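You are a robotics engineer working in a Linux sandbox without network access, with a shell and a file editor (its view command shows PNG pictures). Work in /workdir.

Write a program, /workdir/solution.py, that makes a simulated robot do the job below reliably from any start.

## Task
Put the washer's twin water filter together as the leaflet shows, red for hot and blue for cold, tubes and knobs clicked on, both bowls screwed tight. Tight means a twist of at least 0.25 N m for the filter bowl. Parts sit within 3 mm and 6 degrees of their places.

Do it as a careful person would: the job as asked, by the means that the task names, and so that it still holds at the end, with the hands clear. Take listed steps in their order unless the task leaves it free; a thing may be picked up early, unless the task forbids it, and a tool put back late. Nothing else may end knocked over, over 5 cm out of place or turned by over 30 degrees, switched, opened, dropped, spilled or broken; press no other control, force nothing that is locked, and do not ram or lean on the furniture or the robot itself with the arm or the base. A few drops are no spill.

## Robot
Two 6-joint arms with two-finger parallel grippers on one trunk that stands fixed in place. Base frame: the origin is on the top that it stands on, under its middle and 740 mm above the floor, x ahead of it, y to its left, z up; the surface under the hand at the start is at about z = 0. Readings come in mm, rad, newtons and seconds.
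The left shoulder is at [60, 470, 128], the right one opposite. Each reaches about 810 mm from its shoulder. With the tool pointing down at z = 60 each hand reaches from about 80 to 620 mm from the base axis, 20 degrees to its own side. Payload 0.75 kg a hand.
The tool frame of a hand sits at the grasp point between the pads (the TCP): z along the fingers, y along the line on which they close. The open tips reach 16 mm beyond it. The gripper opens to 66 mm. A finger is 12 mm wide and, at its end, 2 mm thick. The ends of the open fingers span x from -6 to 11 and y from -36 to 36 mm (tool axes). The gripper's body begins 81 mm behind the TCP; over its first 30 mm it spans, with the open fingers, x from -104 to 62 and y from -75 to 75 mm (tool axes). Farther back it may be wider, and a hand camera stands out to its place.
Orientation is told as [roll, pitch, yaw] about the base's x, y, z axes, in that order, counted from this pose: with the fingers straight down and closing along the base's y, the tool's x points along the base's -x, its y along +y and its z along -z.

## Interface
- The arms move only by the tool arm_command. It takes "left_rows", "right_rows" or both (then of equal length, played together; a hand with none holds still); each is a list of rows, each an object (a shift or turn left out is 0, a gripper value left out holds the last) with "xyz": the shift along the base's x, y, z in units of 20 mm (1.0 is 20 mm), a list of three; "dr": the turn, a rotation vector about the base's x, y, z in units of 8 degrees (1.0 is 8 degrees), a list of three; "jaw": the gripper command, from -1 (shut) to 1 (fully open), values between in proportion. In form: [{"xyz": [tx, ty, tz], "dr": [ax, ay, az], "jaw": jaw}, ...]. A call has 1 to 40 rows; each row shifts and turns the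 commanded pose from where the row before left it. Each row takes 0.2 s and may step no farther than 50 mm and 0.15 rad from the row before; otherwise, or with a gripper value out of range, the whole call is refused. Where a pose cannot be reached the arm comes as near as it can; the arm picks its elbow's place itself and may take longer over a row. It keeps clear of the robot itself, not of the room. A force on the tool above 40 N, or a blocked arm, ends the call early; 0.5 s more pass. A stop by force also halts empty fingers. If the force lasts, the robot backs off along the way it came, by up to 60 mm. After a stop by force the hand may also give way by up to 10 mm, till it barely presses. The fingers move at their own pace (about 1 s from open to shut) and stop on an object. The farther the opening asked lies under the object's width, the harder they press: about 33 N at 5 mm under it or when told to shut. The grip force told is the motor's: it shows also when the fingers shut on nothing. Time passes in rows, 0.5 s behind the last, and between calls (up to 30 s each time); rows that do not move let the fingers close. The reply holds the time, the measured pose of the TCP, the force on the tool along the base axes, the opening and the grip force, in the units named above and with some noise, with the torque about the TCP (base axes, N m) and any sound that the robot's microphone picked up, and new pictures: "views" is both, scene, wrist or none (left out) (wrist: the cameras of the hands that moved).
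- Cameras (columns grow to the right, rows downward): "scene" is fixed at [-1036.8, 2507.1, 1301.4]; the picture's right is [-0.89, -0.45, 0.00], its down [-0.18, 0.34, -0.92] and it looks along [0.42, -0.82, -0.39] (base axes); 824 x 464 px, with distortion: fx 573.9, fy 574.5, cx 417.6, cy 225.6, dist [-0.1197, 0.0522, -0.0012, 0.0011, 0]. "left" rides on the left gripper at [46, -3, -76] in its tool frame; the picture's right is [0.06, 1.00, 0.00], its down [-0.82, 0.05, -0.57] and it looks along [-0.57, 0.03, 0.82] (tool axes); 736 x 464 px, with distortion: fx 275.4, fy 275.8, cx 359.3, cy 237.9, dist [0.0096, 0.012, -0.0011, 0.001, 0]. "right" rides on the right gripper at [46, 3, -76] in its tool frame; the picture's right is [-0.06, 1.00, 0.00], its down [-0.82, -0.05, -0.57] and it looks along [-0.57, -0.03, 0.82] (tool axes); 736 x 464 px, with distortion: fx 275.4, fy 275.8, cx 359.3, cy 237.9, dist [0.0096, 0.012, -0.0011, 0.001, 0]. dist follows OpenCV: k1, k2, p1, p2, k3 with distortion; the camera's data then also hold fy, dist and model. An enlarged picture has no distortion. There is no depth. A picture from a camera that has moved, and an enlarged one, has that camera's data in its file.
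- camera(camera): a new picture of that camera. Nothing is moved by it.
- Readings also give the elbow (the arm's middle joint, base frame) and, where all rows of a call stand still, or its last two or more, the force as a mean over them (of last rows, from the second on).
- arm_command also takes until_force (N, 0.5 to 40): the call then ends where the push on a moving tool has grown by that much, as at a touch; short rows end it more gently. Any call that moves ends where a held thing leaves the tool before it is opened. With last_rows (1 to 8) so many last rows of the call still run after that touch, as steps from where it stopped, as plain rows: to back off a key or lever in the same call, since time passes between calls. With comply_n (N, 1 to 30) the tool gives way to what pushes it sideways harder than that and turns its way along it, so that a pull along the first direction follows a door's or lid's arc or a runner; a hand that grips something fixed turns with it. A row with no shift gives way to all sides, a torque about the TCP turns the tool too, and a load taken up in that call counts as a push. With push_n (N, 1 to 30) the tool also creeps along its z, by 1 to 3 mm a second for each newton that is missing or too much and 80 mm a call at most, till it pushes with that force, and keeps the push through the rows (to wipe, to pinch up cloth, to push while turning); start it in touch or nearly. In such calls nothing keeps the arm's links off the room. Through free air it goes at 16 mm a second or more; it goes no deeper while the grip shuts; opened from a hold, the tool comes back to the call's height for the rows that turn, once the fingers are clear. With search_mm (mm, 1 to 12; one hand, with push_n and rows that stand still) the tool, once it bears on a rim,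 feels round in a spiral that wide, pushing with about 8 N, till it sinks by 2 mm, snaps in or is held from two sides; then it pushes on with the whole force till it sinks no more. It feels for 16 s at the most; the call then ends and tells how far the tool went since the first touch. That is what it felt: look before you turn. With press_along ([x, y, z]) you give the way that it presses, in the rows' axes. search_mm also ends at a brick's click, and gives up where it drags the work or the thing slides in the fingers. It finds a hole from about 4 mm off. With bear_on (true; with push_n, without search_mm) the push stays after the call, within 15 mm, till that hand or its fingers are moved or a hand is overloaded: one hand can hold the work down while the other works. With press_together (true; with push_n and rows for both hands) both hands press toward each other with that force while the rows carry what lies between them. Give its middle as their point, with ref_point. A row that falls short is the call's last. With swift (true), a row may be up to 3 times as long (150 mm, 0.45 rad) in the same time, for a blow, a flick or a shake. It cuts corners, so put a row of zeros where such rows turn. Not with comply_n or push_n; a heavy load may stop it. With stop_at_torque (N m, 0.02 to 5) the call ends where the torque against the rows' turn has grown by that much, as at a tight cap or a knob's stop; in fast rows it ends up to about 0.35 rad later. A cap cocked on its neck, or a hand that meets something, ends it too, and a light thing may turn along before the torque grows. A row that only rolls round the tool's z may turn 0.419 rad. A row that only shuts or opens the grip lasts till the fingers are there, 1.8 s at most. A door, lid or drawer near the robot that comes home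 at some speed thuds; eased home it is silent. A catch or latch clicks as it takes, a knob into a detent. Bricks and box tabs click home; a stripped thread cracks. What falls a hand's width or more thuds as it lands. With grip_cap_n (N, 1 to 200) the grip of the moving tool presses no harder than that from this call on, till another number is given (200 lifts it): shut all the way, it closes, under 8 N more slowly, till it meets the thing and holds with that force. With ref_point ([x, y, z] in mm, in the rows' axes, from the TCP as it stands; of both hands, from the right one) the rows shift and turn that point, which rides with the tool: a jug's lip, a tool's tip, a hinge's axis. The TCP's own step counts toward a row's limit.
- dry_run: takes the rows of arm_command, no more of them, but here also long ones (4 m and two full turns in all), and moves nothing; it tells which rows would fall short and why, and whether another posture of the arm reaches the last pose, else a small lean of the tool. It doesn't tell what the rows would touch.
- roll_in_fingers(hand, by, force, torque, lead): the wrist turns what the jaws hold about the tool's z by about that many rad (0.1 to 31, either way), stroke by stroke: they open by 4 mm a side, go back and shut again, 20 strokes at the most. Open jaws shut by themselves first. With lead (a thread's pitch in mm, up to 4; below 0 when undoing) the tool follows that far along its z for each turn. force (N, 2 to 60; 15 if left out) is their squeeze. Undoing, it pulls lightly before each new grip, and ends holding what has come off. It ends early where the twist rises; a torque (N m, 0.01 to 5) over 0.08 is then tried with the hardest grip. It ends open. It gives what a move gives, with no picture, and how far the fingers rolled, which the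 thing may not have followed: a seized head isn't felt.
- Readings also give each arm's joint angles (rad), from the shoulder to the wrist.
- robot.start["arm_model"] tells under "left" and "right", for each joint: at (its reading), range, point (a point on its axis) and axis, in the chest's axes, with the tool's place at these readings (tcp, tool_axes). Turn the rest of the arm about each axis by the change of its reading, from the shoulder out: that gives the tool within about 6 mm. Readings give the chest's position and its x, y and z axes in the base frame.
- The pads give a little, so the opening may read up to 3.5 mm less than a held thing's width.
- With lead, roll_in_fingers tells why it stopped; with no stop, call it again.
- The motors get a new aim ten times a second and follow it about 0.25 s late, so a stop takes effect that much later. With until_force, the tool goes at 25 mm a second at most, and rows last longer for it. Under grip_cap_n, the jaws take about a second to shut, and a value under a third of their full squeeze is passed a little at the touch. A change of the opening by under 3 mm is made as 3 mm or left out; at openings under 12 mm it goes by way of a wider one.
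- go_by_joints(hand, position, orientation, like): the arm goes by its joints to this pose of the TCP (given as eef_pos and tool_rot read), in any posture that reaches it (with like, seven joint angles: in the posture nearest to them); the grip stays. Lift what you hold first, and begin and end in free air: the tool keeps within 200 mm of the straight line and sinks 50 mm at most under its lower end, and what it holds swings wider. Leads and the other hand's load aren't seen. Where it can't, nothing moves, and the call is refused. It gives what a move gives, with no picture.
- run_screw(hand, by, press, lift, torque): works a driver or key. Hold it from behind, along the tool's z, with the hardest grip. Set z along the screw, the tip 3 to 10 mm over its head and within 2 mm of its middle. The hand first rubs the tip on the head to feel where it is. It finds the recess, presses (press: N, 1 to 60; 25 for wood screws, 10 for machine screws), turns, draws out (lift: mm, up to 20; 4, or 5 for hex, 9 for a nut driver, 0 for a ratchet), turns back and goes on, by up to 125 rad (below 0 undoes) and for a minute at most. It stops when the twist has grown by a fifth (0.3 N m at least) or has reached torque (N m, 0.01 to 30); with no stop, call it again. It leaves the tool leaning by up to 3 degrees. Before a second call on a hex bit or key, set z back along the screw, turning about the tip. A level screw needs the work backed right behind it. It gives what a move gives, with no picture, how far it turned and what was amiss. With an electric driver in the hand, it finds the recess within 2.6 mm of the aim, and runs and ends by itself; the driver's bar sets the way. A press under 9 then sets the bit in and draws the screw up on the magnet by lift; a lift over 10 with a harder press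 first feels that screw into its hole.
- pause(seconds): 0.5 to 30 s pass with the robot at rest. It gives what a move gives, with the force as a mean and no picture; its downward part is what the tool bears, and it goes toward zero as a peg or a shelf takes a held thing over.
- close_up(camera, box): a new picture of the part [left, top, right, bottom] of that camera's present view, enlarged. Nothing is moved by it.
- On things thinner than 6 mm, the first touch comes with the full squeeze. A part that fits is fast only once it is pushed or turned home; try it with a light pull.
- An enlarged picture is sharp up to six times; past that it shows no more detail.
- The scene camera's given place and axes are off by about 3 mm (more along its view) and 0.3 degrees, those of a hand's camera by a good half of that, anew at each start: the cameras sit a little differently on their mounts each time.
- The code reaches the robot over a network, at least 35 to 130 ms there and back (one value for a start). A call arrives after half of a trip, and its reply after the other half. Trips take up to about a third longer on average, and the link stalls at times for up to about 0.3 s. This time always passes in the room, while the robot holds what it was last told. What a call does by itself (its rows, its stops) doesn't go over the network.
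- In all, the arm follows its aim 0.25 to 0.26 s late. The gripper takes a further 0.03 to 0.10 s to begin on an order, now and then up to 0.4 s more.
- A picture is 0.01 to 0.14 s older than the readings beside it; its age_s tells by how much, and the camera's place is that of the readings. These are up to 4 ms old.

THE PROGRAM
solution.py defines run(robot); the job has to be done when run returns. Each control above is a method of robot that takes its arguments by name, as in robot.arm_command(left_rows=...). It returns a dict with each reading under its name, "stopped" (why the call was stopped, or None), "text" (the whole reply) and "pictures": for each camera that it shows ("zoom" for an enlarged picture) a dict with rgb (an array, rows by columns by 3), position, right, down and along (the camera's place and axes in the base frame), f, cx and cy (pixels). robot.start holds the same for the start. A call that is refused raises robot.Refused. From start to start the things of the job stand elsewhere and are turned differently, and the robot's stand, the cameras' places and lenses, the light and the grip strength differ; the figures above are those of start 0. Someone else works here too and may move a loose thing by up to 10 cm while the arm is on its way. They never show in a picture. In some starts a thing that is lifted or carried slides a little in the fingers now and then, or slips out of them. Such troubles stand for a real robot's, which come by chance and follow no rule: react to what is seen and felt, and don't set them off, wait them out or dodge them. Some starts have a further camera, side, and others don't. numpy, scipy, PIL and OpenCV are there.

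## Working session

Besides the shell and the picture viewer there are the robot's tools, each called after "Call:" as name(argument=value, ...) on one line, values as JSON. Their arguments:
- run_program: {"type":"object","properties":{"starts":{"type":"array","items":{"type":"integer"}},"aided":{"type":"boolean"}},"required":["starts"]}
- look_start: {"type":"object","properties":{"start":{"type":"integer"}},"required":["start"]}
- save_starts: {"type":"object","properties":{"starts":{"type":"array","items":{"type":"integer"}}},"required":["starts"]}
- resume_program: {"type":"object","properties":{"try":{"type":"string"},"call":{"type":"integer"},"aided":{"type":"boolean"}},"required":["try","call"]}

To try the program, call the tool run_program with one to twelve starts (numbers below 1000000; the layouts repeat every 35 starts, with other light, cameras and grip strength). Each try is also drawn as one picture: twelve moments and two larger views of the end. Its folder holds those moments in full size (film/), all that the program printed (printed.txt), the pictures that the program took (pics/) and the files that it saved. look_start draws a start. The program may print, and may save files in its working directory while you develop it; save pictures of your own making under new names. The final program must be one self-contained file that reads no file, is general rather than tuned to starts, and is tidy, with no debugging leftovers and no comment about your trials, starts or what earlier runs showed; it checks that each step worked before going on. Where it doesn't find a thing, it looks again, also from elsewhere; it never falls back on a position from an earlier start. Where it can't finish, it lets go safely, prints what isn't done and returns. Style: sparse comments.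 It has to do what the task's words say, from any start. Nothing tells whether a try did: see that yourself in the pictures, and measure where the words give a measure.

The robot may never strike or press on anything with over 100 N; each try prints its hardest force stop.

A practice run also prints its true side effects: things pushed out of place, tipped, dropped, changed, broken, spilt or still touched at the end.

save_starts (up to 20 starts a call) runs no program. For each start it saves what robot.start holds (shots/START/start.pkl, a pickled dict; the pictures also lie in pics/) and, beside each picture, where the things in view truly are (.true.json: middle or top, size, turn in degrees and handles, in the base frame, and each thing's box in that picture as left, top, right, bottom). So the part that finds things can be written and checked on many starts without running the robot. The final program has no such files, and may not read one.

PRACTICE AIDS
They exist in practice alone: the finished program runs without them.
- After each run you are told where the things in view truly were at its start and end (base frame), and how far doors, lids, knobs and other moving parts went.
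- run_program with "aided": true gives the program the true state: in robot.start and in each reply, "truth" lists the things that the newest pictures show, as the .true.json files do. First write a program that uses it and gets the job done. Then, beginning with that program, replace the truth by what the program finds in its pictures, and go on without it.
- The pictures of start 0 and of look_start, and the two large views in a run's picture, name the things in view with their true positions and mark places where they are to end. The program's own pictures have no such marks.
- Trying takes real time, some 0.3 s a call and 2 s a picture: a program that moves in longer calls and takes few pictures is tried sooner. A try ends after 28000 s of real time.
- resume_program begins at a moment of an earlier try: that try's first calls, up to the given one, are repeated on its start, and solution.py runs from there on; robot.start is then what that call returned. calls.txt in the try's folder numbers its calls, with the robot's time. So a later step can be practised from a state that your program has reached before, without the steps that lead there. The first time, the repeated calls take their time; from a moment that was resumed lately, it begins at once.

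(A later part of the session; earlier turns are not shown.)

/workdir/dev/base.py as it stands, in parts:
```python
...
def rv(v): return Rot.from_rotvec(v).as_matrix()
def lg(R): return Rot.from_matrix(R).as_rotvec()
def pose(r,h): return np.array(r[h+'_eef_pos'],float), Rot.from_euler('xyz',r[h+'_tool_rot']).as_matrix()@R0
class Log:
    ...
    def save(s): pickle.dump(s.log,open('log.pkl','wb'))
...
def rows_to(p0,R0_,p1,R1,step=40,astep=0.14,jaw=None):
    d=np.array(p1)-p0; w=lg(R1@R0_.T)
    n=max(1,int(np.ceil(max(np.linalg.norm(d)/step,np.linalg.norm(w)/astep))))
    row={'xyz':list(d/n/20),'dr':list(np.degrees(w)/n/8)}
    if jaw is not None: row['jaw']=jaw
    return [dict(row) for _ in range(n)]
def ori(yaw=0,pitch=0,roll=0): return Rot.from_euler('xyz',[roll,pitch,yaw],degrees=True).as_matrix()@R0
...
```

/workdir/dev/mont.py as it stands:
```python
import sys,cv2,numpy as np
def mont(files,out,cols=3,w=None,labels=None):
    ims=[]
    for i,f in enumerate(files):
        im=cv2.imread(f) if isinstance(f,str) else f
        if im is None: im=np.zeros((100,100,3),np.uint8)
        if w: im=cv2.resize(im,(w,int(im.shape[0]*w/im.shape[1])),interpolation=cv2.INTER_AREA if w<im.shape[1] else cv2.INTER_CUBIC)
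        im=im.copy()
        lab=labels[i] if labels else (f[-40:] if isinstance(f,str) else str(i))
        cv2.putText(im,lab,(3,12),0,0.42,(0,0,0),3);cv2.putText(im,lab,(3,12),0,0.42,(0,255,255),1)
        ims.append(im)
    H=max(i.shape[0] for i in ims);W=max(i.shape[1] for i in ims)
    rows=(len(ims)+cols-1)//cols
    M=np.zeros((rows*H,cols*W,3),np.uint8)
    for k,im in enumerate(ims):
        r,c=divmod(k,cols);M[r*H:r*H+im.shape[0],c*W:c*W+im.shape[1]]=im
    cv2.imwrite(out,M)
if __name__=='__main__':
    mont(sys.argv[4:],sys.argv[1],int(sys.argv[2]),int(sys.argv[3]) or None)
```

```bash
cd /workdir; d=$(ls -d runs/*|tail -1); ls $d $d/pics; cut -c1-200 $d/printed.txt | head -100;  python3 dev/mont.py dev/m.png 2 0 $(ls $d/pics/*left.png | tail -8)
```

```text
runs/005_start4:
calls.txt
film
film.png
log.pkl
pics
printed.txt
solution.py

runs/005_start4/pics:
000_left.json
000_left.png
000_right.json
000_right.png
000_scene.json
000_scene.png
000_side.json
000_side.png
057_left.json
057_left.png
058_left.json
058_left.png
059_left.json
059_left.png
060_left.json
060_left.png
062_left.json
062_left.png
063_left.json
063_left.png
064_left.json
064_left.png
066_left.json
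066_left.png
/workdir/runs/005_start4 True
zero t 0.8 real 0.6 dp [ 0.2 -0.2 -0.9] dr [0. 0. 0.] F [2.1, -2.3, 1.6] [0.12, 0.09, 0.0] None
zero t 1.6 real 1.2 dp [ 0.2 -0.2 -1. ] dr [0. 0. 0.] F [1.6, -2.1, 0.3] [0.11, 0.06, 0.01] None
zero t 2.3 real 1.8 dp [ 0.2 -0.2 -1. ] dr [0. 0. 0.] F [2.8, -2.4, 1.0] [0.09, 0.06, 0.0] None
clock: 2.3
left_eef_pos: [324.9, 136.5, 219.3]
left_tool_rot: [0.01, 0.009, -0.005]
left_force: [2.8, -2.4, 1.0]
left_mean force: [1.93, -2.36, 1.63]
left_wrist_torque: [0.09, 0.06, 0.0]
left_grip_width: 65.9
left_grasp_force: 0.0
left_joint angles: [0.899, 0.239, 0.0, 1.286, 0.002, 1.63, 0.894]
left_elbow: [140.1, 369.0, 404.9]
right_eef_pos: [294.8, -194.3, 287.6]
right_tool_rot: [-0.007, 0.01, 0.004]
right_force: [-0.2, -1.5, -0.7]
right_mean force: [-0.52, -0.51, -0.58]
right_wrist_torque: [-0.07, 0.0, -0.04]
right_grip_width: 65.9
right_grasp_force: 0.2
right_joint angles: [0.864, 0.038, 0.0, 1.325, 0.003, 1.791, 0.859]
right_elbow: [105.9, -415.9, 425.9]
left joints allow a turn about the tool's z of: [3.84, -2.094]
chest position: [0.1, 0.0, 127.9]
chest axes: [[1.0, 0.0, 0.0], [0.0, 1.0, 0.0], [0.0, 0.0, 1.0]]
r t 3.9 real 2.9 dp [1.6 0.7 4.8] dr [ 0.29  0.29 -0.  ] F [2.0, 1.4, 3.1] [-0.07, 0.14, 0.01] None
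go t 4.9 real 3.7 dp [-2.3  1.8  0.7] dr [ 0.57  0.4  -0.29] F [-2.7, 4.9, -1.2] [0.15, 0.14, -0.01] None
zero t 6.0 real 4.5 dp [-2.1  1.6  0.7] dr [ 0.52  0.4  -0.29] F [-2.6, 4.8, -1.4] [0.08, 0.13, 0.04] None
zero t 7.2 real 5.9 dp [-2.   1.4  0.8] dr [ 0.52  0.4  -0.29] F [-1.9, 4.9, -1.5] [0.11, 0.11, 0.0] None
step0 1 t 8.0 real 6.6 dp [-2.7  1.3  0.2] dr [ 0.52  0.4  -0.29] F [-4.2, 5.2, -1.7] [0.1, 0.15, 0.02] None
step0 1 t 8.8 real 7.2 dp [-1.5  0.7  0.8] dr [ 0.4   0.29 -0.12] F [-2.4, 3.1, -1.3] [0.05, 0.09, 0.03] None
step0 1 t 9.6 real 7.8 dp [-2.2  0.6  0.8] dr [ 0.29  0.17 -0.12] F [-1.3, 1.5, 0.3] [0.15, 0.15, 0.0] None
step0 1 t 10.4 real 8.5 dp [-2.5  1.   0.6] dr [ 0.29  0.17 -0.12] F [-3.4, 4.8, -2.0] [0.05, 0.04, 0.03] None
step0 1 t 11.1 real 9.1 dp [-2.5  1.3  1. ] dr [ 0.29  0.17 -0.12] F [-3.4, 4.0, -2.7] [0.02, 0.06, 0.03] None
step0 -1 t 11.9 real 10.0 dp [-1.3  1.   1. ] dr [ 0.23  0.11 -0.11] F [0.0, -0.6, 0.0] [0.17, 0.15, -0.04] None
step0 -1 t 12.7 real 10.6 dp [-0.2  0.9  0.9] dr [ 0.23  0.11 -0.11] F [0.6, -0.7, 1.1] [0.16, 0.18, 0.0] None
step0 -1 t 13.4 real 11.2 dp [0.1 0.8 0.1] dr [ 0.23  0.11 -0.23] F [1.1, -2.7, 2.2] [0.14, 0.14, -0.01] None
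step0 -1 t 14.2 real 11.8 dp [0.8 0.6 0.1] dr [ 0.23  0.11 -0.23] F [1.3, -2.8, 1.9] [0.12, 0.1, 0.03] None
step0 -1 t 15.0 real 12.3 dp [ 0.1 -0.1 -0.6] dr [ 0.29  0.17 -0.23] F [2.3, -4.1, 2.8] [0.08, 0.07, 0.0] None
step0 -1 t 15.8 real 12.9 dp [ 0.8  0.6 -1.7] dr [ 0.52  0.29 -0.17] F [3.4, -4.7, 2.1] [0.14, 0.11, -0.02] None
step0 -1 t 16.5 real 13.4 dp [ 0.1 -0.1 -2.5] dr [ 0.52  0.29 -0.17] F [2.9, -4.9, 2.4] [0.14, 0.13, -0.04] None
step0 1 t 17.3 real 14.4 dp [-1.  -0.1 -2.5] dr [ 0.52  0.29 -0.17] F [1.9, -2.1, 0.8] [0.05, 0.1, 0.0] None
step0 1 t 18.1 real 15.1 dp [-1.9 -0.1 -2.4] dr [ 0.52  0.29 -0.17] F [-0.6, -0.3, -1.0] [0.03, 0.07, -0.02] None
step1 1 t 18.8 real 15.7 dp [-0.9 -0.5 -2.7] dr [ 0.52  0.29 -0.12] F [1.4, -3.2, 1.4] [0.08, 0.09, 0.01] None
step1 1 t 19.6 real 16.3 dp [-1.  -0.9 -3.3] dr [ 0.57  0.4  -0.12] F [3.9, -5.6, 1.4] [0.13, 0.15, 0.01] None
step1 1 t 20.4 real 16.9 dp [-0.6 -1.  -4.9] dr [ 0.69  0.4  -0.12] F [3.7, -5.6, 2.3] [0.11, 0.08, 0.02] None
step1 1 t 21.1 real 17.4 dp [-0.6 -1.9 -4.8] dr [ 0.69  0.4  -0.12] F [2.3, -5.8, 1.0] [0.09, 0.07, 0.01] None
step1 1 t 21.9 real 18.0 dp [-0.5 -1.8 -6. ] dr [ 0.92  0.51 -0.12] F [4.7, -7.2, 1.4] [0.15, 0.11, 0.0] None
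step1 -1 t 22.7 real 18.8 dp [-0.4 -0.7 -5.9] dr [ 0.92  0.51 -0.12] F [2.3, -4.6, 0.2] [0.0, 0.06, 0.03] None
step1 -1 t 23.4 real 19.4 dp [-0.4  0.3 -5.8] dr [ 0.92  0.51 -0.12] F [1.6, -2.0, -1.3] [-0.05, 0.02, 0.03] None
step1 -1 t 24.2 real 20.0 dp [-0.3  0.8 -5.4] dr [ 0.8   0.4  -0.12] F [-1.0, 1.8, -2.0] [-0.01, -0.01, -0.03] None
step1 -1 t 25.0 real 20.6 dp [ 0.2  1.1 -3.8] dr [ 0.57  0.29 -0.12] F [-1.0, 1.4, -2.5] [-0.15, -0.04, 0.0] None
step1 -1 t 25.7 real 21.2 dp [-0.7  1.1 -2.9] dr [ 0.4   0.17 -0.17] F [-2.3, 3.7, -2.6] [-0.13, -0.05, -0.01] None
step1 -1 t 26.5 real 21.8 dp [-0.3  1.4 -1.8] dr [ 0.29  0.11 -0.17] F [-2.0, 3.6, -3.4] [-0.19, -0.1, 0.02] None
step1 -1 t 27.3 real 22.4 dp [-0.1  2.1 -1. ] dr [ 0.17  0.11 -0.17] F [-2.5, 3.6, -2.9] [-0.16, -0.04, -0.01] None
step1 1 t 28.0 real 23.4 dp [-0.1  1.  -0.9] dr [ 0.17  0.11 -0.17] F [-1.3, 4.5, -3.2] [-0.15, -0.09, 0.01] None
step1 1 t 28.8 real 23.9 dp [-0.1  0.  -0.9] dr [ 0.17  0.11 -0.17] F [-0.1, 0.0, -0.7] [-0.05, -0.01, -0.02] None
step2 1 t 29.6 real 24.5 dp [-0.1  0.1 -1.8] dr [ 0.17  0.11 -0.17] F [-3.2, 3.0, -2.6] [-0.17, -0.09, -0.01] None
step2 1 t 30.3 real 25.0 dp [-0.1  0.4 -1.7] dr [ 0.29  0.11 -0.17] F [-3.8, 4.6, -3.3] [-0.18, -0.08, 0.04] None
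step2 1 t 31.1 real 25.6 dp [-0.3  0.6 -2.2] dr [ 0.4   0.17 -0.23] F [-2.5, 2.6, -2.8] [-0.14, -0.07, 0.01] None
step2 1 t 31.9 real 26.1 dp [-0.6  0.9 -2.2] dr [ 0.4   0.17 -0.23] F [-1.6, 4.1, -3.6] [-0.17, -0.07, 0.03] None
step2 1 t 32.6 real 26.7 dp [-0.3  0.4 -1. ] dr [ 0.34  0.11 -0.23] F [-2.2, 3.2, -3.3] [-0.17, -0.1, -0.02] None
step2 -1 t 33.4 real 27.5 dp [-0.3  0.4  0. ] dr [ 0.34  0.11 -0.23] F [-0.5, 0.1, -0.1] [0.01, 0.0, -0.03] None
step2 -1 t 34.1 real 28.1 dp [-0.3  0.4  1. ] dr [ 0.34  0.11 -0.23] F [1.8, -1.2, 1.6] [0.1, 0.13, -0.03] None
step2 -1 t 34.9 real 28.5 dp [-0.1  0.1  2. ] dr [ 0.23 -0.   -0.23] F [1.7, -0.7, 2.3] [0.13, 0.11, 0.02] None
step2 -1 t 35.8 real 29.1 dp [-0.3  0.1 -0.5] dr [ 0.34  0.11 -0.23] F [2.1, -3.0, 1.8] [0.14, 0.11, -0.01] None
step2 -1 t 36.5 real 29.6 dp [-0.3  0.1  0.5] dr [ 0.34  0.11 -0.23] F [-0.4, 0.9, 0.4] [0.06, 0.07, 0.03] None
step2 -1 t 37.3 real 30.1 dp [ 0.3 -0.1  1. ] dr [ 0.23 -0.   -0.23] F [1.3, -3.7, 2.7] [0.17, 0.11, -0.01] None
step2 -1 t 38.1 real 30.8 dp [ 0.1 -0.3  0.8] dr [ 0.11 -0.   -0.23] F [2.8, -2.0, 1.8] [0.14, 0.13, 0.0] None
step2 1 t 38.8 real 31.7 dp [ 0.1 -0.3 -0.3] dr [ 0.11 -0.   -0.23] F [0.5, 0.1, 0.4] [0.03, 0.02, -0.03] None
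step2 1 t 39.6 real 32.3 dp [ 0.   0.  -1.3] dr [ 0.17 -0.   -0.23] F [-1.7, 2.9, -2.8] [-0.13, -0.1, 0.02] None
view t 40.6 real 34.2 dp [0.  2.5 5.8] dr [-0.17 -0.17 -0.23] F [-0.3, 0.7, 2.0] [0.11, 0.12, -0.04] None
view t 41.6 real 35.8 dp [-0.7  2.3  3. ] dr [ 0.06 -0.   -0.17] F [1.2, -3.1, 1.3] [0.13, 0.14, 0.04] None
view t 42.5 real 37.2 dp [-1.8  2.2 -1.3] dr [ 0.06 -0.11 -0.4 ] F [-2.2, 5.5, -1.9] [-0.11, -0.01, 0.0] None
view t 43.7 real 38.8 dp [ 2.   0.8 -1.9] dr [ 0.22 -0.58  0.5 ] F [-5.2, 7.4, -3.5] [-0.07, -0.11, 0.02] None
view t 45.8 real 41.5 dp [ 0.2 -1.4 -6.4] dr [0.57 1.37 0.1 ] F [3.8, -7.7, 1.7] [0.13, 0.1, 0.03] None
view t 47.5 real 43.5 dp [ 0.2  0.3 -4.9] dr [0.8  1.78 0.23] F [3.9, -6.6, 1.1] [0.1, 0.09, -0.02] None
view t 48.9 real 45.3 dp [-0.4  1.4 -5.1] dr [ 1.18  1.75 -0.71] F [4.2, -4.8, 0.1] [0.1, 0.02, -0.06] None
view t 52.2 real 48.8 dp [1.3 0.6 0.2] dr [-1.06 -1.11 -0.67] F [-6.0, 7.0, -3.3] [-0.11, -0.12, 0.1] None
clock: 52.2
left_eef_pos: [251.3, 30.6, 250.2]
left_tool_rot: [-0.021, 0.504, -0.022]
left_force: [-6.0, 7.0, -3.3]
left_wrist_torque: [-0.11, -0.12, 0.1]
left_grip_width: 65.9
left_grasp_force: 0.0
left_joint angles: [0.988, 0.747, 0.0, 0.422, 0.527, 2.189, 1.234]
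left_elbow: [196.0, 263.1, 308.0]
right_eef_pos: [250.2, -380.0, 253.5]
right_tool_rot: [0.009, 0.004, 0.0]
right_force: [0.0, 0.2, 0.2]
right_wrist_torque: [-0.04, 0.0, -0.02]
right_grip_width: 65.9
right_grasp_force: 0.0
right_joint angles: [0.433, -0.489, 0.0, 1.951, 0.009, 1.679, 0.433]
right_elbow: [-19.9, -506.9, 421.0]
left joints allow a turn about the tool's z of: [4.189, -1.745]
chest position: [0.1, 0.0, 127.9]
chest axes: [[1.0, 0.0, 0.0], [0.0, 1.0, 0.0], [0.0, 0.0, 1.0]]
```

View /workdir/dev/m.png

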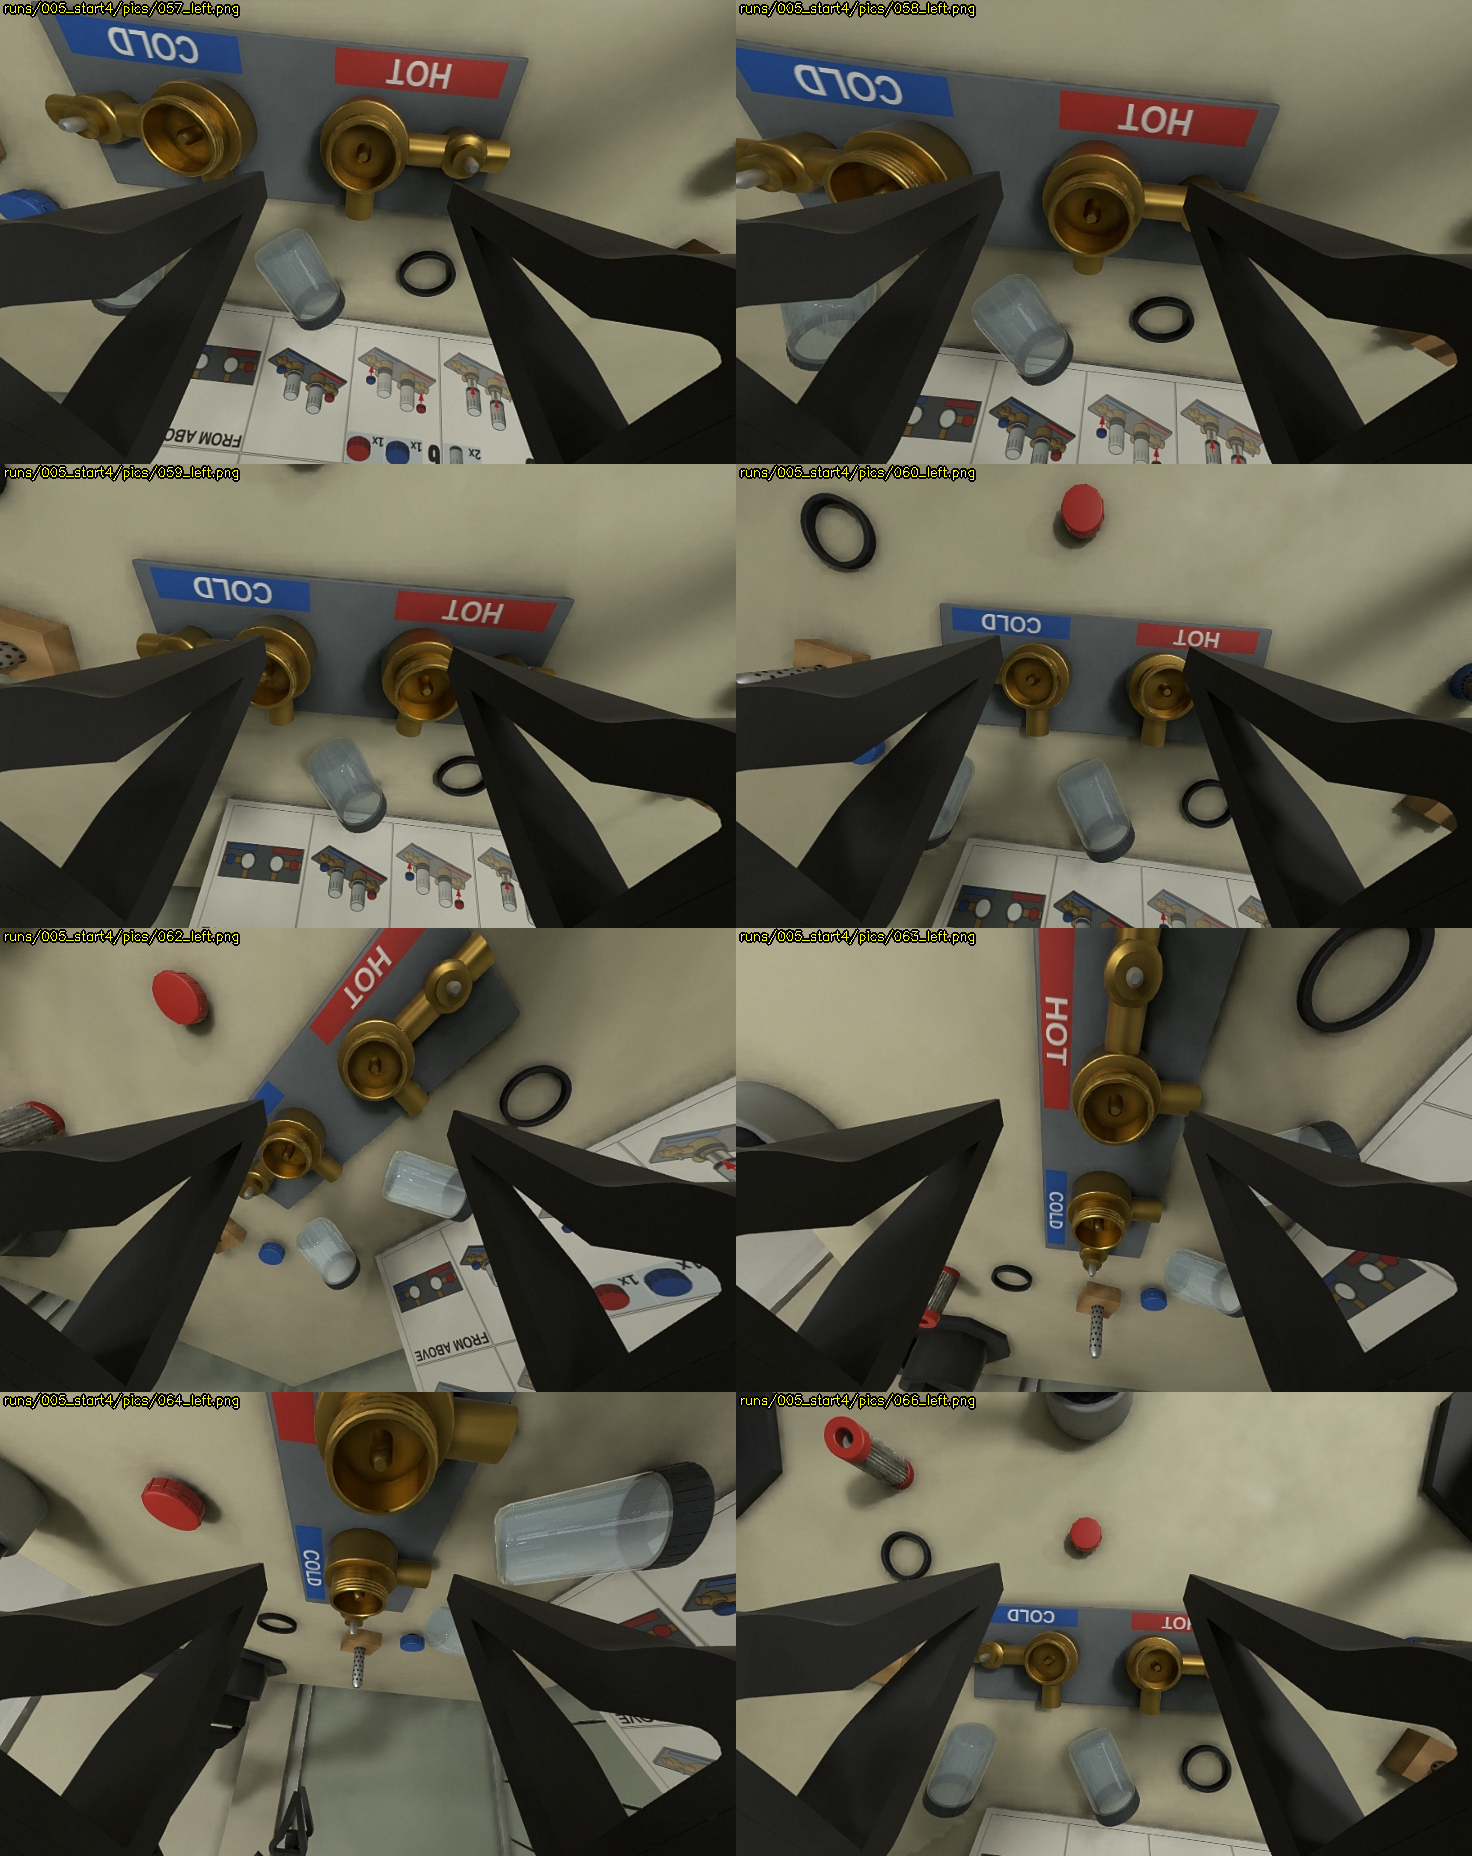

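```bash
cd /workdir; cat >> dev/base.py <<'E'
class Kin:
    def __init__(s,start,h):
        m=start['arm_model'][h]; k=[0,1,3,4,5,6]
        s.at=np.array(m['at'])[k]; s.rng=np.array(m['range'])[k]
        s.pt=np.array(m['point'])[k]; ax=np.array(m['axis'])[k]; s.ax=ax/np.linalg.norm(ax,axis=1)[:,None]
        s.tcp=np.array(m['tcp']); u,_,vt=np.linalg.svd(np.array(m['tool_axes']).T); s.R=u@vt
        s.c=np.array([0,0,128.])
    def fk(s,q,jac=False):
        R=np.eye(3); t=s.c.copy(); P=[];A=[]
        for i in range(6):
            P.append(R@s.pt[i]+t); A.append(R@s.ax[i])
            Ri=cv2.Rodrigues(s.ax[i]*(q[i]-s.at[i]))[0]
            t=t+R@(s.pt[i]-Ri@s.pt[i]); R=R@Ri
        p=R@s.tcp+t; R=R@s.R
        if not jac: return p,R
        A=np.array(A); return p,R,np.vstack([np.cross(A,p-np.array(P)).T,A.T])
    def ik(s,p,R,q):
        q=np.array(q,float)
        for it in range(60):
            p1,R1,J=s.fk(q,True); e=np.r_[p-p1,200*lg(R@R1.T)]; J[3:]*=200
            if np.abs(e).max()<1e-3: return q
            dq=np.linalg.solve(J.T@J+4*np.eye(6),J.T@e); q+=dq*min(1,0.3/np.abs(dq).max())
        return None
def jq(r,h): return np.array(r[h+'_joint angles'])[[0,1,3,4,5,6]]
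E
cat > dev/an1.py <<'E'
import sys; sys.path.insert(0,'/workdir/dev')
from base import *
L=pickle.load(open(sys.argv[1]+'/log.pkl','rb'))
h='left'; K=Kin(L[0][2],h)
p,R=pose(L[0][2],h)
np.set_printoptions(precision=1)
for n,a,r in L[1:]:
    if h+'_rows' not in a: continue
    for row in a[h+'_rows']:
        p=p+20*np.array(row.get('xyz',[0,0,0])); R=rv(np.radians(8*np.array(row.get('dr',[0,0,0]))))@R
    q=jq(r,h); qc=K.ik(p,R,q)
    pm,Rm=pose(r,h); pf,Rf=K.fk(q)
    print(1000*(q-K.at),1000*(q-qc), pm-pf, r[h+'_force'])
E
python3 dev/an1.py runs/005_start4
```

```text
[-0.4 -0.3  3.2  1.  -4.5  0.4] [-0.2  0.5  2.   0.7 -3.1  0.6] [ 0.   0.  -0.1] [2.1, -2.3, 1.6]
[-0.4 -0.3  3.2  1.  -4.5  0.4] [-0.2  0.5  2.   0.7 -3.1  0.6] [ 0.   0.  -0.2] [1.6, -2.1, 0.3]
[-0.4 -0.3  3.2  1.  -4.5  0.4] [-0.2  0.5  2.   0.7 -3.1  0.6] [ 0.   0.  -0.2] [2.8, -2.4, 1.0]
[ 97.6  41.7   3.2   1.  -47.5  97.4] [ 1.7 -2.5 -0.3  1.4 14.8 -3.5] [ 0.2 -0.2 -0.5] [-2.7, 4.9, -1.2]
[ 97.6  43.7   3.2   1.  -49.5  97.4] [ 1.7 -0.5 -0.3  1.4 12.8 -3.5] [0.1 0.  0.4] [-2.6, 4.8, -1.4]
[ 97.6  43.7   2.2   1.  -49.5  97.4] [ 1.7 -0.5 -1.3  1.4 12.8 -3.5] [ 0.1 -0.   0.2] [-1.9, 4.9, -1.5]
[ 97.6  44.7   2.2   1.  -49.5  97.4] [ 3.6 -1.5  1.7  1.4 11.9 -1.6] [ 0.4 -0.   0. ] [-4.2, 5.2, -1.7]
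[ 93.6  48.7  -4.8   1.  -49.5  97.4] [ 1.5  0.5 -2.4  1.4 10.9  0.3] [ 0.2 -0.2  0.3] [-2.4, 3.1, -1.3]
[ 93.6  48.7  -4.8  -1.1 -51.5  96.4] [ 3.3 -1.6  0.6 -0.6  7.9  1.2] [-0.1 -0.2  0.3] [-1.3, 1.5, 0.3]
[ 91.6  48.7  -6.8  -1.1 -51.5  94.4] [ 3.2 -3.6  1.6 -0.6  7.   1.1] [-0.3  0.1 -0.5] [-3.4, 4.8, -2.0]
[ 90.6  48.7  -6.8  -1.1 -51.5  92.4] [ 4.1 -5.6  4.7 -0.6  6.   1. ] [ 0.3  0.1 -0.1] [-3.4, 4.0, -2.7]
[ 90.6  48.7  -6.8  -1.1 -53.5  92.4] [ 2.2 -3.6  1.6 -0.6  5.  -0.9] [ 0.3  0.2 -0.1] [0.0, -0.6, 0.0]
[ 90.6  48.7  -6.8  -1.1 -53.5  92.4] [ 0.3 -1.6 -1.4 -0.6  5.9 -2.8] [ 0.4  0.1 -0.2] [0.6, -0.7, 1.1]
[ 91.6  48.7  -3.8  -1.1 -56.5  92.4] [-0.5  0.5 -1.4 -0.6  3.9 -4.7] [ 0.1  0.2 -0.1] [1.1, -2.7, 2.2]
[ 91.6  48.7  -3.8  -1.1 -56.5  94.4] [-2.4  2.5 -4.3 -0.6  4.9 -4.6] [-0.2  0.  -0.1] [1.3, -2.8, 1.9]
[ 95.6  48.7  -1.8  -1.1 -56.5  96.4] [-0.3  4.5 -5.3 -0.6  5.8 -4.5] [-0.2 -0.1 -0.2] [2.3, -4.1, 2.8]
[ 95.6  48.7   2.2  -1.1 -56.5  97.4] [-2.2  6.5 -4.2 -0.6  6.7 -5.4] [-0.1 -0.  -0.1] [3.4, -4.7, 2.1]
[ 98.6  48.7   5.2  -1.1 -58.5 101.4] [-1.2  8.5 -4.2 -0.6  5.7 -3.3] [-0.6 -0.2 -0. ] [2.9, -4.9, 2.4]
[ 98.6  48.7   5.2  -1.1 -58.5 101.4] [ 0.8  6.5 -1.2 -0.6  4.7 -1.4] [-0.7 -0.2 -0. ] [1.9, -2.1, 0.8]
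[ 98.6  48.7   5.2  -1.1 -58.5 101.4] [ 2.7  4.5  1.7 -0.6  3.8  0.5] [-0.6 -0.2  0.1] [-0.6, -0.3, -1.0]
[ 97.6  48.7   5.2  -1.1 -58.5  99.4] [ 2.9  7.6 -2.8 -0.6  5.2 -0.2] [ 0.   0.2 -0.2] [1.4, -3.2, 1.4]
[ 97.6  48.7   9.2  -1.1 -58.5  99.4] [ 4.1 10.7 -3.4 -0.6  6.7  1. ] [0.4 0.1 0.4] [3.9, -5.6, 1.4]
[ 95.6  46.7  14.2  -1.1 -61.5  97.4] [ 3.4 11.7 -2.8 -0.6  5.1  0.3] [ 0.3  0.1 -0.6] [3.7, -5.6, 2.3]
[ 95.6  46.7  16.2  -1.1 -61.5  97.4] [ 4.6 14.8 -5.3 -0.6  6.5  1.5] [ 0.6 -0.2  0.1] [2.3, -5.8, 1.0]
[ 93.6  46.7  19.2  -1.1 -63.5  96.4] [ 3.9 17.8 -6.8 -0.6  5.9  1.8] [ 0.   0.3 -0.2] [4.7, -7.2, 1.4]
[ 93.6  46.7  21.2  -1.1 -63.5  96.4] [ 2.6 14.8 -0.3 -0.6  4.5  0.5] [0.4 0.  0.5] [2.3, -4.6, 0.2]
[ 93.6  46.7  19.2  -1.1 -63.5  96.4] [ 1.4 11.7  2.2 -0.6  3.1 -0.7] [ 0.1  0.4 -0. ] [1.6, -2.0, -1.3]
[ 93.6  46.7  17.2  -1.1 -63.5  96.4] [ 0.1  8.7  4.6 -0.6  1.7 -2. ] [ 0.   0.2 -0.2] [-1.0, 1.8, -2.0]
[ 93.6  44.7  14.2  -1.1 -63.5  96.4] [-1.1  3.6  6.2 -0.6  0.2 -3.2] [ 0.3 -0.1 -0.4] [-1.0, 1.4, -2.5]
[ 95.6  44.7  10.2  -1.1 -61.5  97.4] [-0.3  0.5  6.7 -0.6  0.8 -3.5] [-0.1 -0.3 -0.7] [-2.3, 3.7, -2.6]
[ 95.6  46.7   7.2  -1.1 -61.5  97.4] [-1.6 -0.6  8.3 -0.6 -0.7 -4.7] [-0.1 -0.4  0.4] [-2.0, 3.6, -3.4]
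[ 95.6  46.7   3.2  -1.1 -60.5  97.4] [-2.8 -3.7  8.8 -0.6 -1.1 -5.9] [-0.3 -0.1  0. ] [-2.5, 3.6, -2.9]
[ 95.6  46.7   3.2  -1.1 -60.5  97.4] [-1.6 -0.6  4.3 -0.6  0.3 -4.7] [-0.3 -0.2  0.1] [-1.3, 4.5, -3.2]
[ 97.6  46.7   3.2  -1.1 -60.5  97.4] [ 1.7  2.5 -0.3 -0.6  1.8 -3.5] [0.5 0.2 0.1] [-0.1, 0.0, -0.7]
[ 95.6  46.7   2.2  -1.1 -58.5  97.4] [-0.3  2.5  2.  -0.6  0.5 -3.5] [-0.2 -0.3 -0.1] [-3.2, 3.0, -2.6]
[ 95.6  46.7   0.2  -1.1 -54.5  97.4] [-0.3  2.5  3.4 -0.6  1.1 -3.5] [ 0.1 -0.4  0.4] [-3.8, 4.6, -3.3]
[ 95.6  46.7  -3.8  -1.1 -51.5  97.4] [-0.3  2.4  2.8 -0.6  0.8 -3.5] [-0.2  0.  -0.3] [-2.5, 2.6, -2.8]
[ 95.6  46.7  -6.8  -1.1 -47.5  97.4] [-0.3  2.4  3.2 -0.6  1.4 -3.5] [-0.4  0.1 -0.2] [-1.6, 4.1, -3.6]
[ 95.6  46.7 -13.8  -1.1 -42.5  97.4] [-0.3  2.3 -0.4 -0.6  3.1 -3.5] [-0.3 -0.  -0.1] [-2.2, 3.2, -3.3]
[ 97.6  46.7 -13.8  -1.1 -42.5  97.4] [ 1.7  2.4 -3.8 -0.6  6.4 -3.5] [ 0.4  0.4 -0.1] [-0.5, 0.1, -0.1]
[ 97.6  46.7 -13.8  -1.1 -42.5  97.4] [ 1.7  2.4 -7.2 -0.6  9.8 -3.5] [ 0.4  0.4 -0.1] [1.8, -1.2, 1.6]
[ 97.6  46.7 -13.8  -1.1 -44.5  97.4] [  1.7   2.5 -10.6  -0.6  11.1  -3.5] [ 0.4  0.5 -0.1] [1.7, -0.7, 2.3]
[ 97.6  46.7  -1.8  -1.1 -54.5  97.4] [ 1.7  2.5 -2.  -0.6  4.5 -3.5] [0.4 0.2 0. ] [2.1, -3.0, 1.8]
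[ 97.6  46.7  -1.8  -1.1 -54.5  97.4] [ 1.7  2.5 -5.3 -0.6  7.8 -3.5] [0.4 0.2 0. ] [-0.4, 0.9, 0.4]
[ 97.6  46.7   0.2  -1.1 -58.5  97.4] [ 1.7  2.5 -6.6 -0.6  7.1 -3.5] [0.8 0.3 0.1] [1.3, -3.7, 2.7]
[ 97.6  46.7   3.2  -1.1 -63.5  97.4] [ 1.7  2.5 -6.9 -0.6  5.5 -3.5] [ 0.4  0.4 -0.2] [2.8, -2.0, 1.8]
[ 97.6  46.7   3.2  -1.1 -63.5  97.4] [ 1.7  2.5 -3.6 -0.6  2.1 -3.5] [ 0.4  0.4 -0.3] [0.5, 0.1, 0.4]
[ 97.6  46.7   3.2  -1.1 -61.5  97.4] [ 1.7  2.5 -0.3 -0.6  0.8 -3.5] [ 0.5  0.4 -0.3] [-1.7, 2.9, -2.8]
[ 105.6   74.7  106.2   -1.1 -199.5  106.4] [ -2.4 -12.6  -0.2  -0.6   8.9  -6.5] [0.1 0.1 0.1] [-0.3, 0.7, 2.0]
[ 145.6   72.7  255.2   -1.1 -341.5  148.4] [-1.  -9.2  3.9 -0.6  6.3 -2.9] [-0.1  0.1  0.1] [1.2, -3.1, 1.3]
[ 238.6  167.7  -13.8   -3.  -168.5  237.4] [ 2.6 -8.8 18.2 -2.7 -9.3 -3.4] [-0.1  0.2 -0.1] [-2.2, 5.5, -1.9]
[  90.6  420.7 -565.8  302.9  304.5  190.4] [ -0.7  -6.5  16.2 -10.2 -14.9   2.2] [0.2 0.2 0.1] [-5.2, 7.4, -3.5]
[  90.6   64.7   -4.8   14.9  -51.5 -774.6] [-5.5 20.5 -8.3 16.  10.5 -3. ] [ 0.3 -0.2  0.1] [3.8, -7.7, 1.7]
[   62.6    24.7   218.2    16.   -227.5 -1504.6] [ -8.   22.5 -14.   17.5  21.3  -9.4] [0.4 0.2 0.5] [3.9, -6.6, 1.1]
[  -46.4  -106.3   558.2   467.9  -782.5 -1870.6] [ -9.8  21.8 -17.8   6.2  37.6  -8.1] [-0.8 -0.1 -0. ] [4.2, -4.8, 0.1]
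[  88.6  507.7 -860.8  526.   554.5  340.4] [ -0.3 -36.7  62.7 -28.6 -37.5 -47.3] [-0.3 -0.2 -0. ] [-6.0, 7.0, -3.3]
```

```bash
cd /workdir; cat >> dev/base.py <<'E'
def proj(pic,X):
    X=np.asarray(X,float).reshape(-1,3)-pic['position']
    x,y,z=X@pic['right'],X@pic['down'],X@pic['along']; x=x/z;y=y/z
    if 'dist' in pic:
        k1,k2,p1,p2,k3=pic['dist']; r=x*x+y*y; f=1+k1*r+k2*r*r+k3*r**3
        x,y=x*f+2*p1*x*y+p2*(r+2*x*x),y*f+p1*(r+2*y*y)+2*p2*x*y
    return np.c_[x*pic['f']+pic['cx'],y*pic.get('fy',pic['f'])+pic['cy']]
class Ex:
    def __init__(s,robot):
        s.rb=Log(robot); s.cmd={h:pose(robot.start,h) for h in('left','right')}; s.t0=time.time()
    def show(s,tag,h):
        r=s.rb.last; p,R=pose(r,h)
        print(tag,'t',r['clock'],'p',p,'dp',p-s.cmd[h][0],'dr',np.degrees(lg(R@s.cmd[h][1].T)),'F',r[h+'_force'],r[h+'_wrist_torque'],'w',r[h+'_grip_width'],r[h+'_grasp_force'],r['stopped'] or '')
    def go(s,h,p,R=None,step=40,astep=0.14,jaw=None,**a):
        R=s.cmd[h][1] if R is None else R
        rows=rows_to(*s.cmd[h],p,R,step,astep,jaw); s.cmd[h]=(np.array(p,float),R)
        while rows:
            r=s.rb.arm_command(**{h+'_rows':rows[:40]},**a); rows=rows[40:]
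            if r['stopped']: print('STOP',r['stopped']); break
        return r
    def look(s,h,T,yaw,pitch,d,off=18,zooms=()):
        R=ori(yaw,pitch); a=np.radians(off); v=R@np.array([-np.sin(a),0,np.cos(a)])
        p=np.array(T)-v*d-R@np.array([46,0,-76.])
        r=s.go(h,p,R); s.show('look',h); r=s.rb.camera(camera=h); pic=r['pictures'][h]
        for X,w in zooms:
            u=proj(pic,X)[0]; u[0]=np.clip(u[0],w,736-w); u[1]=np.clip(u[1],w*.63,464-w*.63)
            s.rb.close_up(camera=h,box=[int(u[0]-w),int(u[1]-w*.63),int(u[0]+w),int(u[1]+w*.63)])
E
cat > dev/e2.py <<'E'
def run(robot):
    E=Ex(robot); h='left'
    E.go('right',[250,-380,250],ori())
    H=[305,85,40];V=[305,160,45];C=[305,-25,40]
    E.look(h,[305,120,40],0,10,170,10,[(H,90),(V,80)])
    E.look(h,[305,120,40],0,-20,170,18,[(H,90),(V,80)])
    E.go(h,[170,130,150],ori(0,-40))
    E.look(h,[305,120,40],0,-50,200,25,[(H,80),(V,70)])
    E.go(h,[200,200,200],ori(-60,-20))
    E.look(h,[305,140,45],-90,-50,170,28,[(V,80)])
    E.look(h,[305,130,45],-90,-10,140,15,[(V,80),(H,90)])
    E.go(h,[250,200,200],ori(0,0))
    E.look(h,[439,166,5],0,-10,150,15,[([439,166,5],90)])
    E.look(h,[440,37,28],0,-10,170,15,[([440,37,28],120)])
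    E.go(h,[250,300,220],ori(0,0))
    E.look(h,[281,387,50],0,0,150,10,[([281,387,50],80)])
    E.go(h,[330,300,220],ori(0,-20))
    E.look(h,[404,403,50],30,-40,170,25,[([404,403,50],120)])
    E.rb.save()
E
cat dev/base.py dev/e2.py > solution.py
```

```text
(no output)
```

Call:
run_program(starts=[4])

```text
start 4: the program ran to its end; ended at 27 s after 37 calls; force stops 0; side effects: none; picture: runs/006_start4/film.png
truly, at the start (base frame, mm): filter manifold middle [305.0, 30.0, 31.0], turned -90.0 degrees; bowl seal middle [439.0, 166.0, 5.0], turned 120.0 degrees; red cartridge middle [95.0, -229.0, 34.0], turned -111.0 degrees; bowl seal middle [193.0, -219.0, 5.0], turned 91.0 degrees; blue cartridge middle [281.0, 387.0, 34.0], turned 42.0 degrees; strainer tube middle [404.0, 403.0, 42.0], turned -116.0 degrees; filter bowl middle [440.0, 37.0, 28.0], turned -64.0 degrees; red valve knob middle [161.0, 4.0, 11.0], turned 175.0 degrees; strainer tube middle [322.0, -241.0, 42.0], turned -104.0 degrees; filter bowl middle [444.0, -134.0, 28.0], turned -111.0 degrees; blue valve knob middle [400.0, -218.0, 11.0], turned -88.0 degrees; holder block middle [322.0, -241.0, 11.0], turned -104.0 degrees; leaflet middle [618.0, 94.0, 133.0], turned -93.0 degrees; holder block middle [404.0, 403.0, 11.0], turned -116.0 degrees
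truly, at the end (base frame, mm): filter manifold middle [305.0, 30.0, 31.0], turned -90.0 degrees; bowl seal middle [439.0, 166.0, 5.0], turned 120.0 degrees; red cartridge middle [95.0, -229.0, 34.0], turned -111.0 degrees; bowl seal middle [193.0, -219.0, 5.0], turned 91.0 degrees; blue cartridge middle [281.0, 387.0, 34.0], turned 42.0 degrees; strainer tube middle [404.0, 403.0, 42.0], turned -116.0 degrees; filter bowl middle [440.0, 37.0, 28.0], turned -64.0 degrees; red valve knob middle [161.0, 4.0, 11.0], turned 175.0 degrees; strainer tube middle [322.0, -241.0, 42.0], turned -104.0 degrees; filter bowl middle [444.0, -134.0, 28.0], turned -111.0 degrees; blue valve knob middle [400.0, -218.0, 11.0], turned -88.0 degrees; holder block middle [404.0, 403.0, 11.0], turned -116.0 degrees; holder block middle [322.0, -241.0, 11.0], turned -104.0 degrees; leaflet middle [618.0, 94.0, 133.0], turned -93.0 degrees
look t 2.8 p [336.4 121.1 132.2] dp [-0.7   1.1   5.03] dr [ 0.  -0.6  0. ] F [-0.1, 0.1, 2.7] [0.19, 0.03, -0.05] w 65.9 0.1 
look t 4.3 p [267.  120.  114.9] dp [-2.56  0.   -3.38] dr [ 0.76  0.46 -0.02] F [2.3, -5.5, 0.1] [0.17, 0.07, 0.08] w 65.9 0.1 
look t 6.8 p [198.  119.8  84.7] dp [-1.6  -0.2   6.55] dr [-0.37 -0.19 -0.32] F [-0.8, -0.5, 2.5] [0.09, -0.11, 0.15] w 65.9 0.0 
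look t 11.2 p [299.7 221.   70.8] dp [-5.3   2.5   4.07] dr [ 0.32  1.22 -0.77] F [-3.0, 0.5, -0.1] [0.14, -0.1, 0.08] w 65.9 0.0 
look t 13.0 p [300.6 132.6 106.5] dp [-4.4   1.93  1.47] dr [-0.31  1.58 -0.18] F [-2.4, 3.7, -1.5] [-0.13, -0.03, 0.01] w 65.9 0.0 
look t 17.9 p [426.  169.2  75.5] dp [-8.11  3.2   1.41] dr [0.23 0.49 0.04] F [-3.7, 4.1, 0.5] [0.11, 0.16, 0.07] w 65.9 0.0 
look t 19.4 p [422.5  36.4 114.4] dp [-4.15 -0.6  -0.81] dr [ 0.11 -0.03 -0.38] F [-5.5, 7.9, -1.8] [-0.08, -0.04, -0.02] w 65.9 0.1 
look t 23.3 p [298.7 387.6 128.6] dp [-2.25  0.6   6.88] dr [-0.69 -0.57 -0.  ] F [0.0, 0.2, 3.0] [0.08, 0.13, 0.0] w 65.9 0.0 
look t 26.4 p [342.2 367.7  98.8] dp [-1.19 -0.31  5.61] dr [-0.26 -0.6  -0.25] F [-0.5, 0.1, 2.5] [0.11, 0.05, 0.18] w 65.9 0.2
```

```bash
cd /workdir; d=$(ls -d runs/*|tail -1); ls $d/pics/*.png | xargs -n1 basename | tr '\n' ' ';  python3 dev/mont.py dev/m.png 3 620 $(ls $d/pics/*zoom.png)
```

```text
000_left.png 000_right.png 000_scene.png 000_side.png 003_left.png 004_zoom.png 005_zoom.png 007_left.png 008_zoom.png 009_zoom.png 013_left.png 014_zoom.png 015_zoom.png 019_left.png 020_zoom.png 022_left.png 023_zoom.png 024_zoom.png 028_left.png 029_zoom.png 031_left.png 032_zoom.png 036_left.png 037_zoom.png 040_left.png 041_zoom.png 
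```

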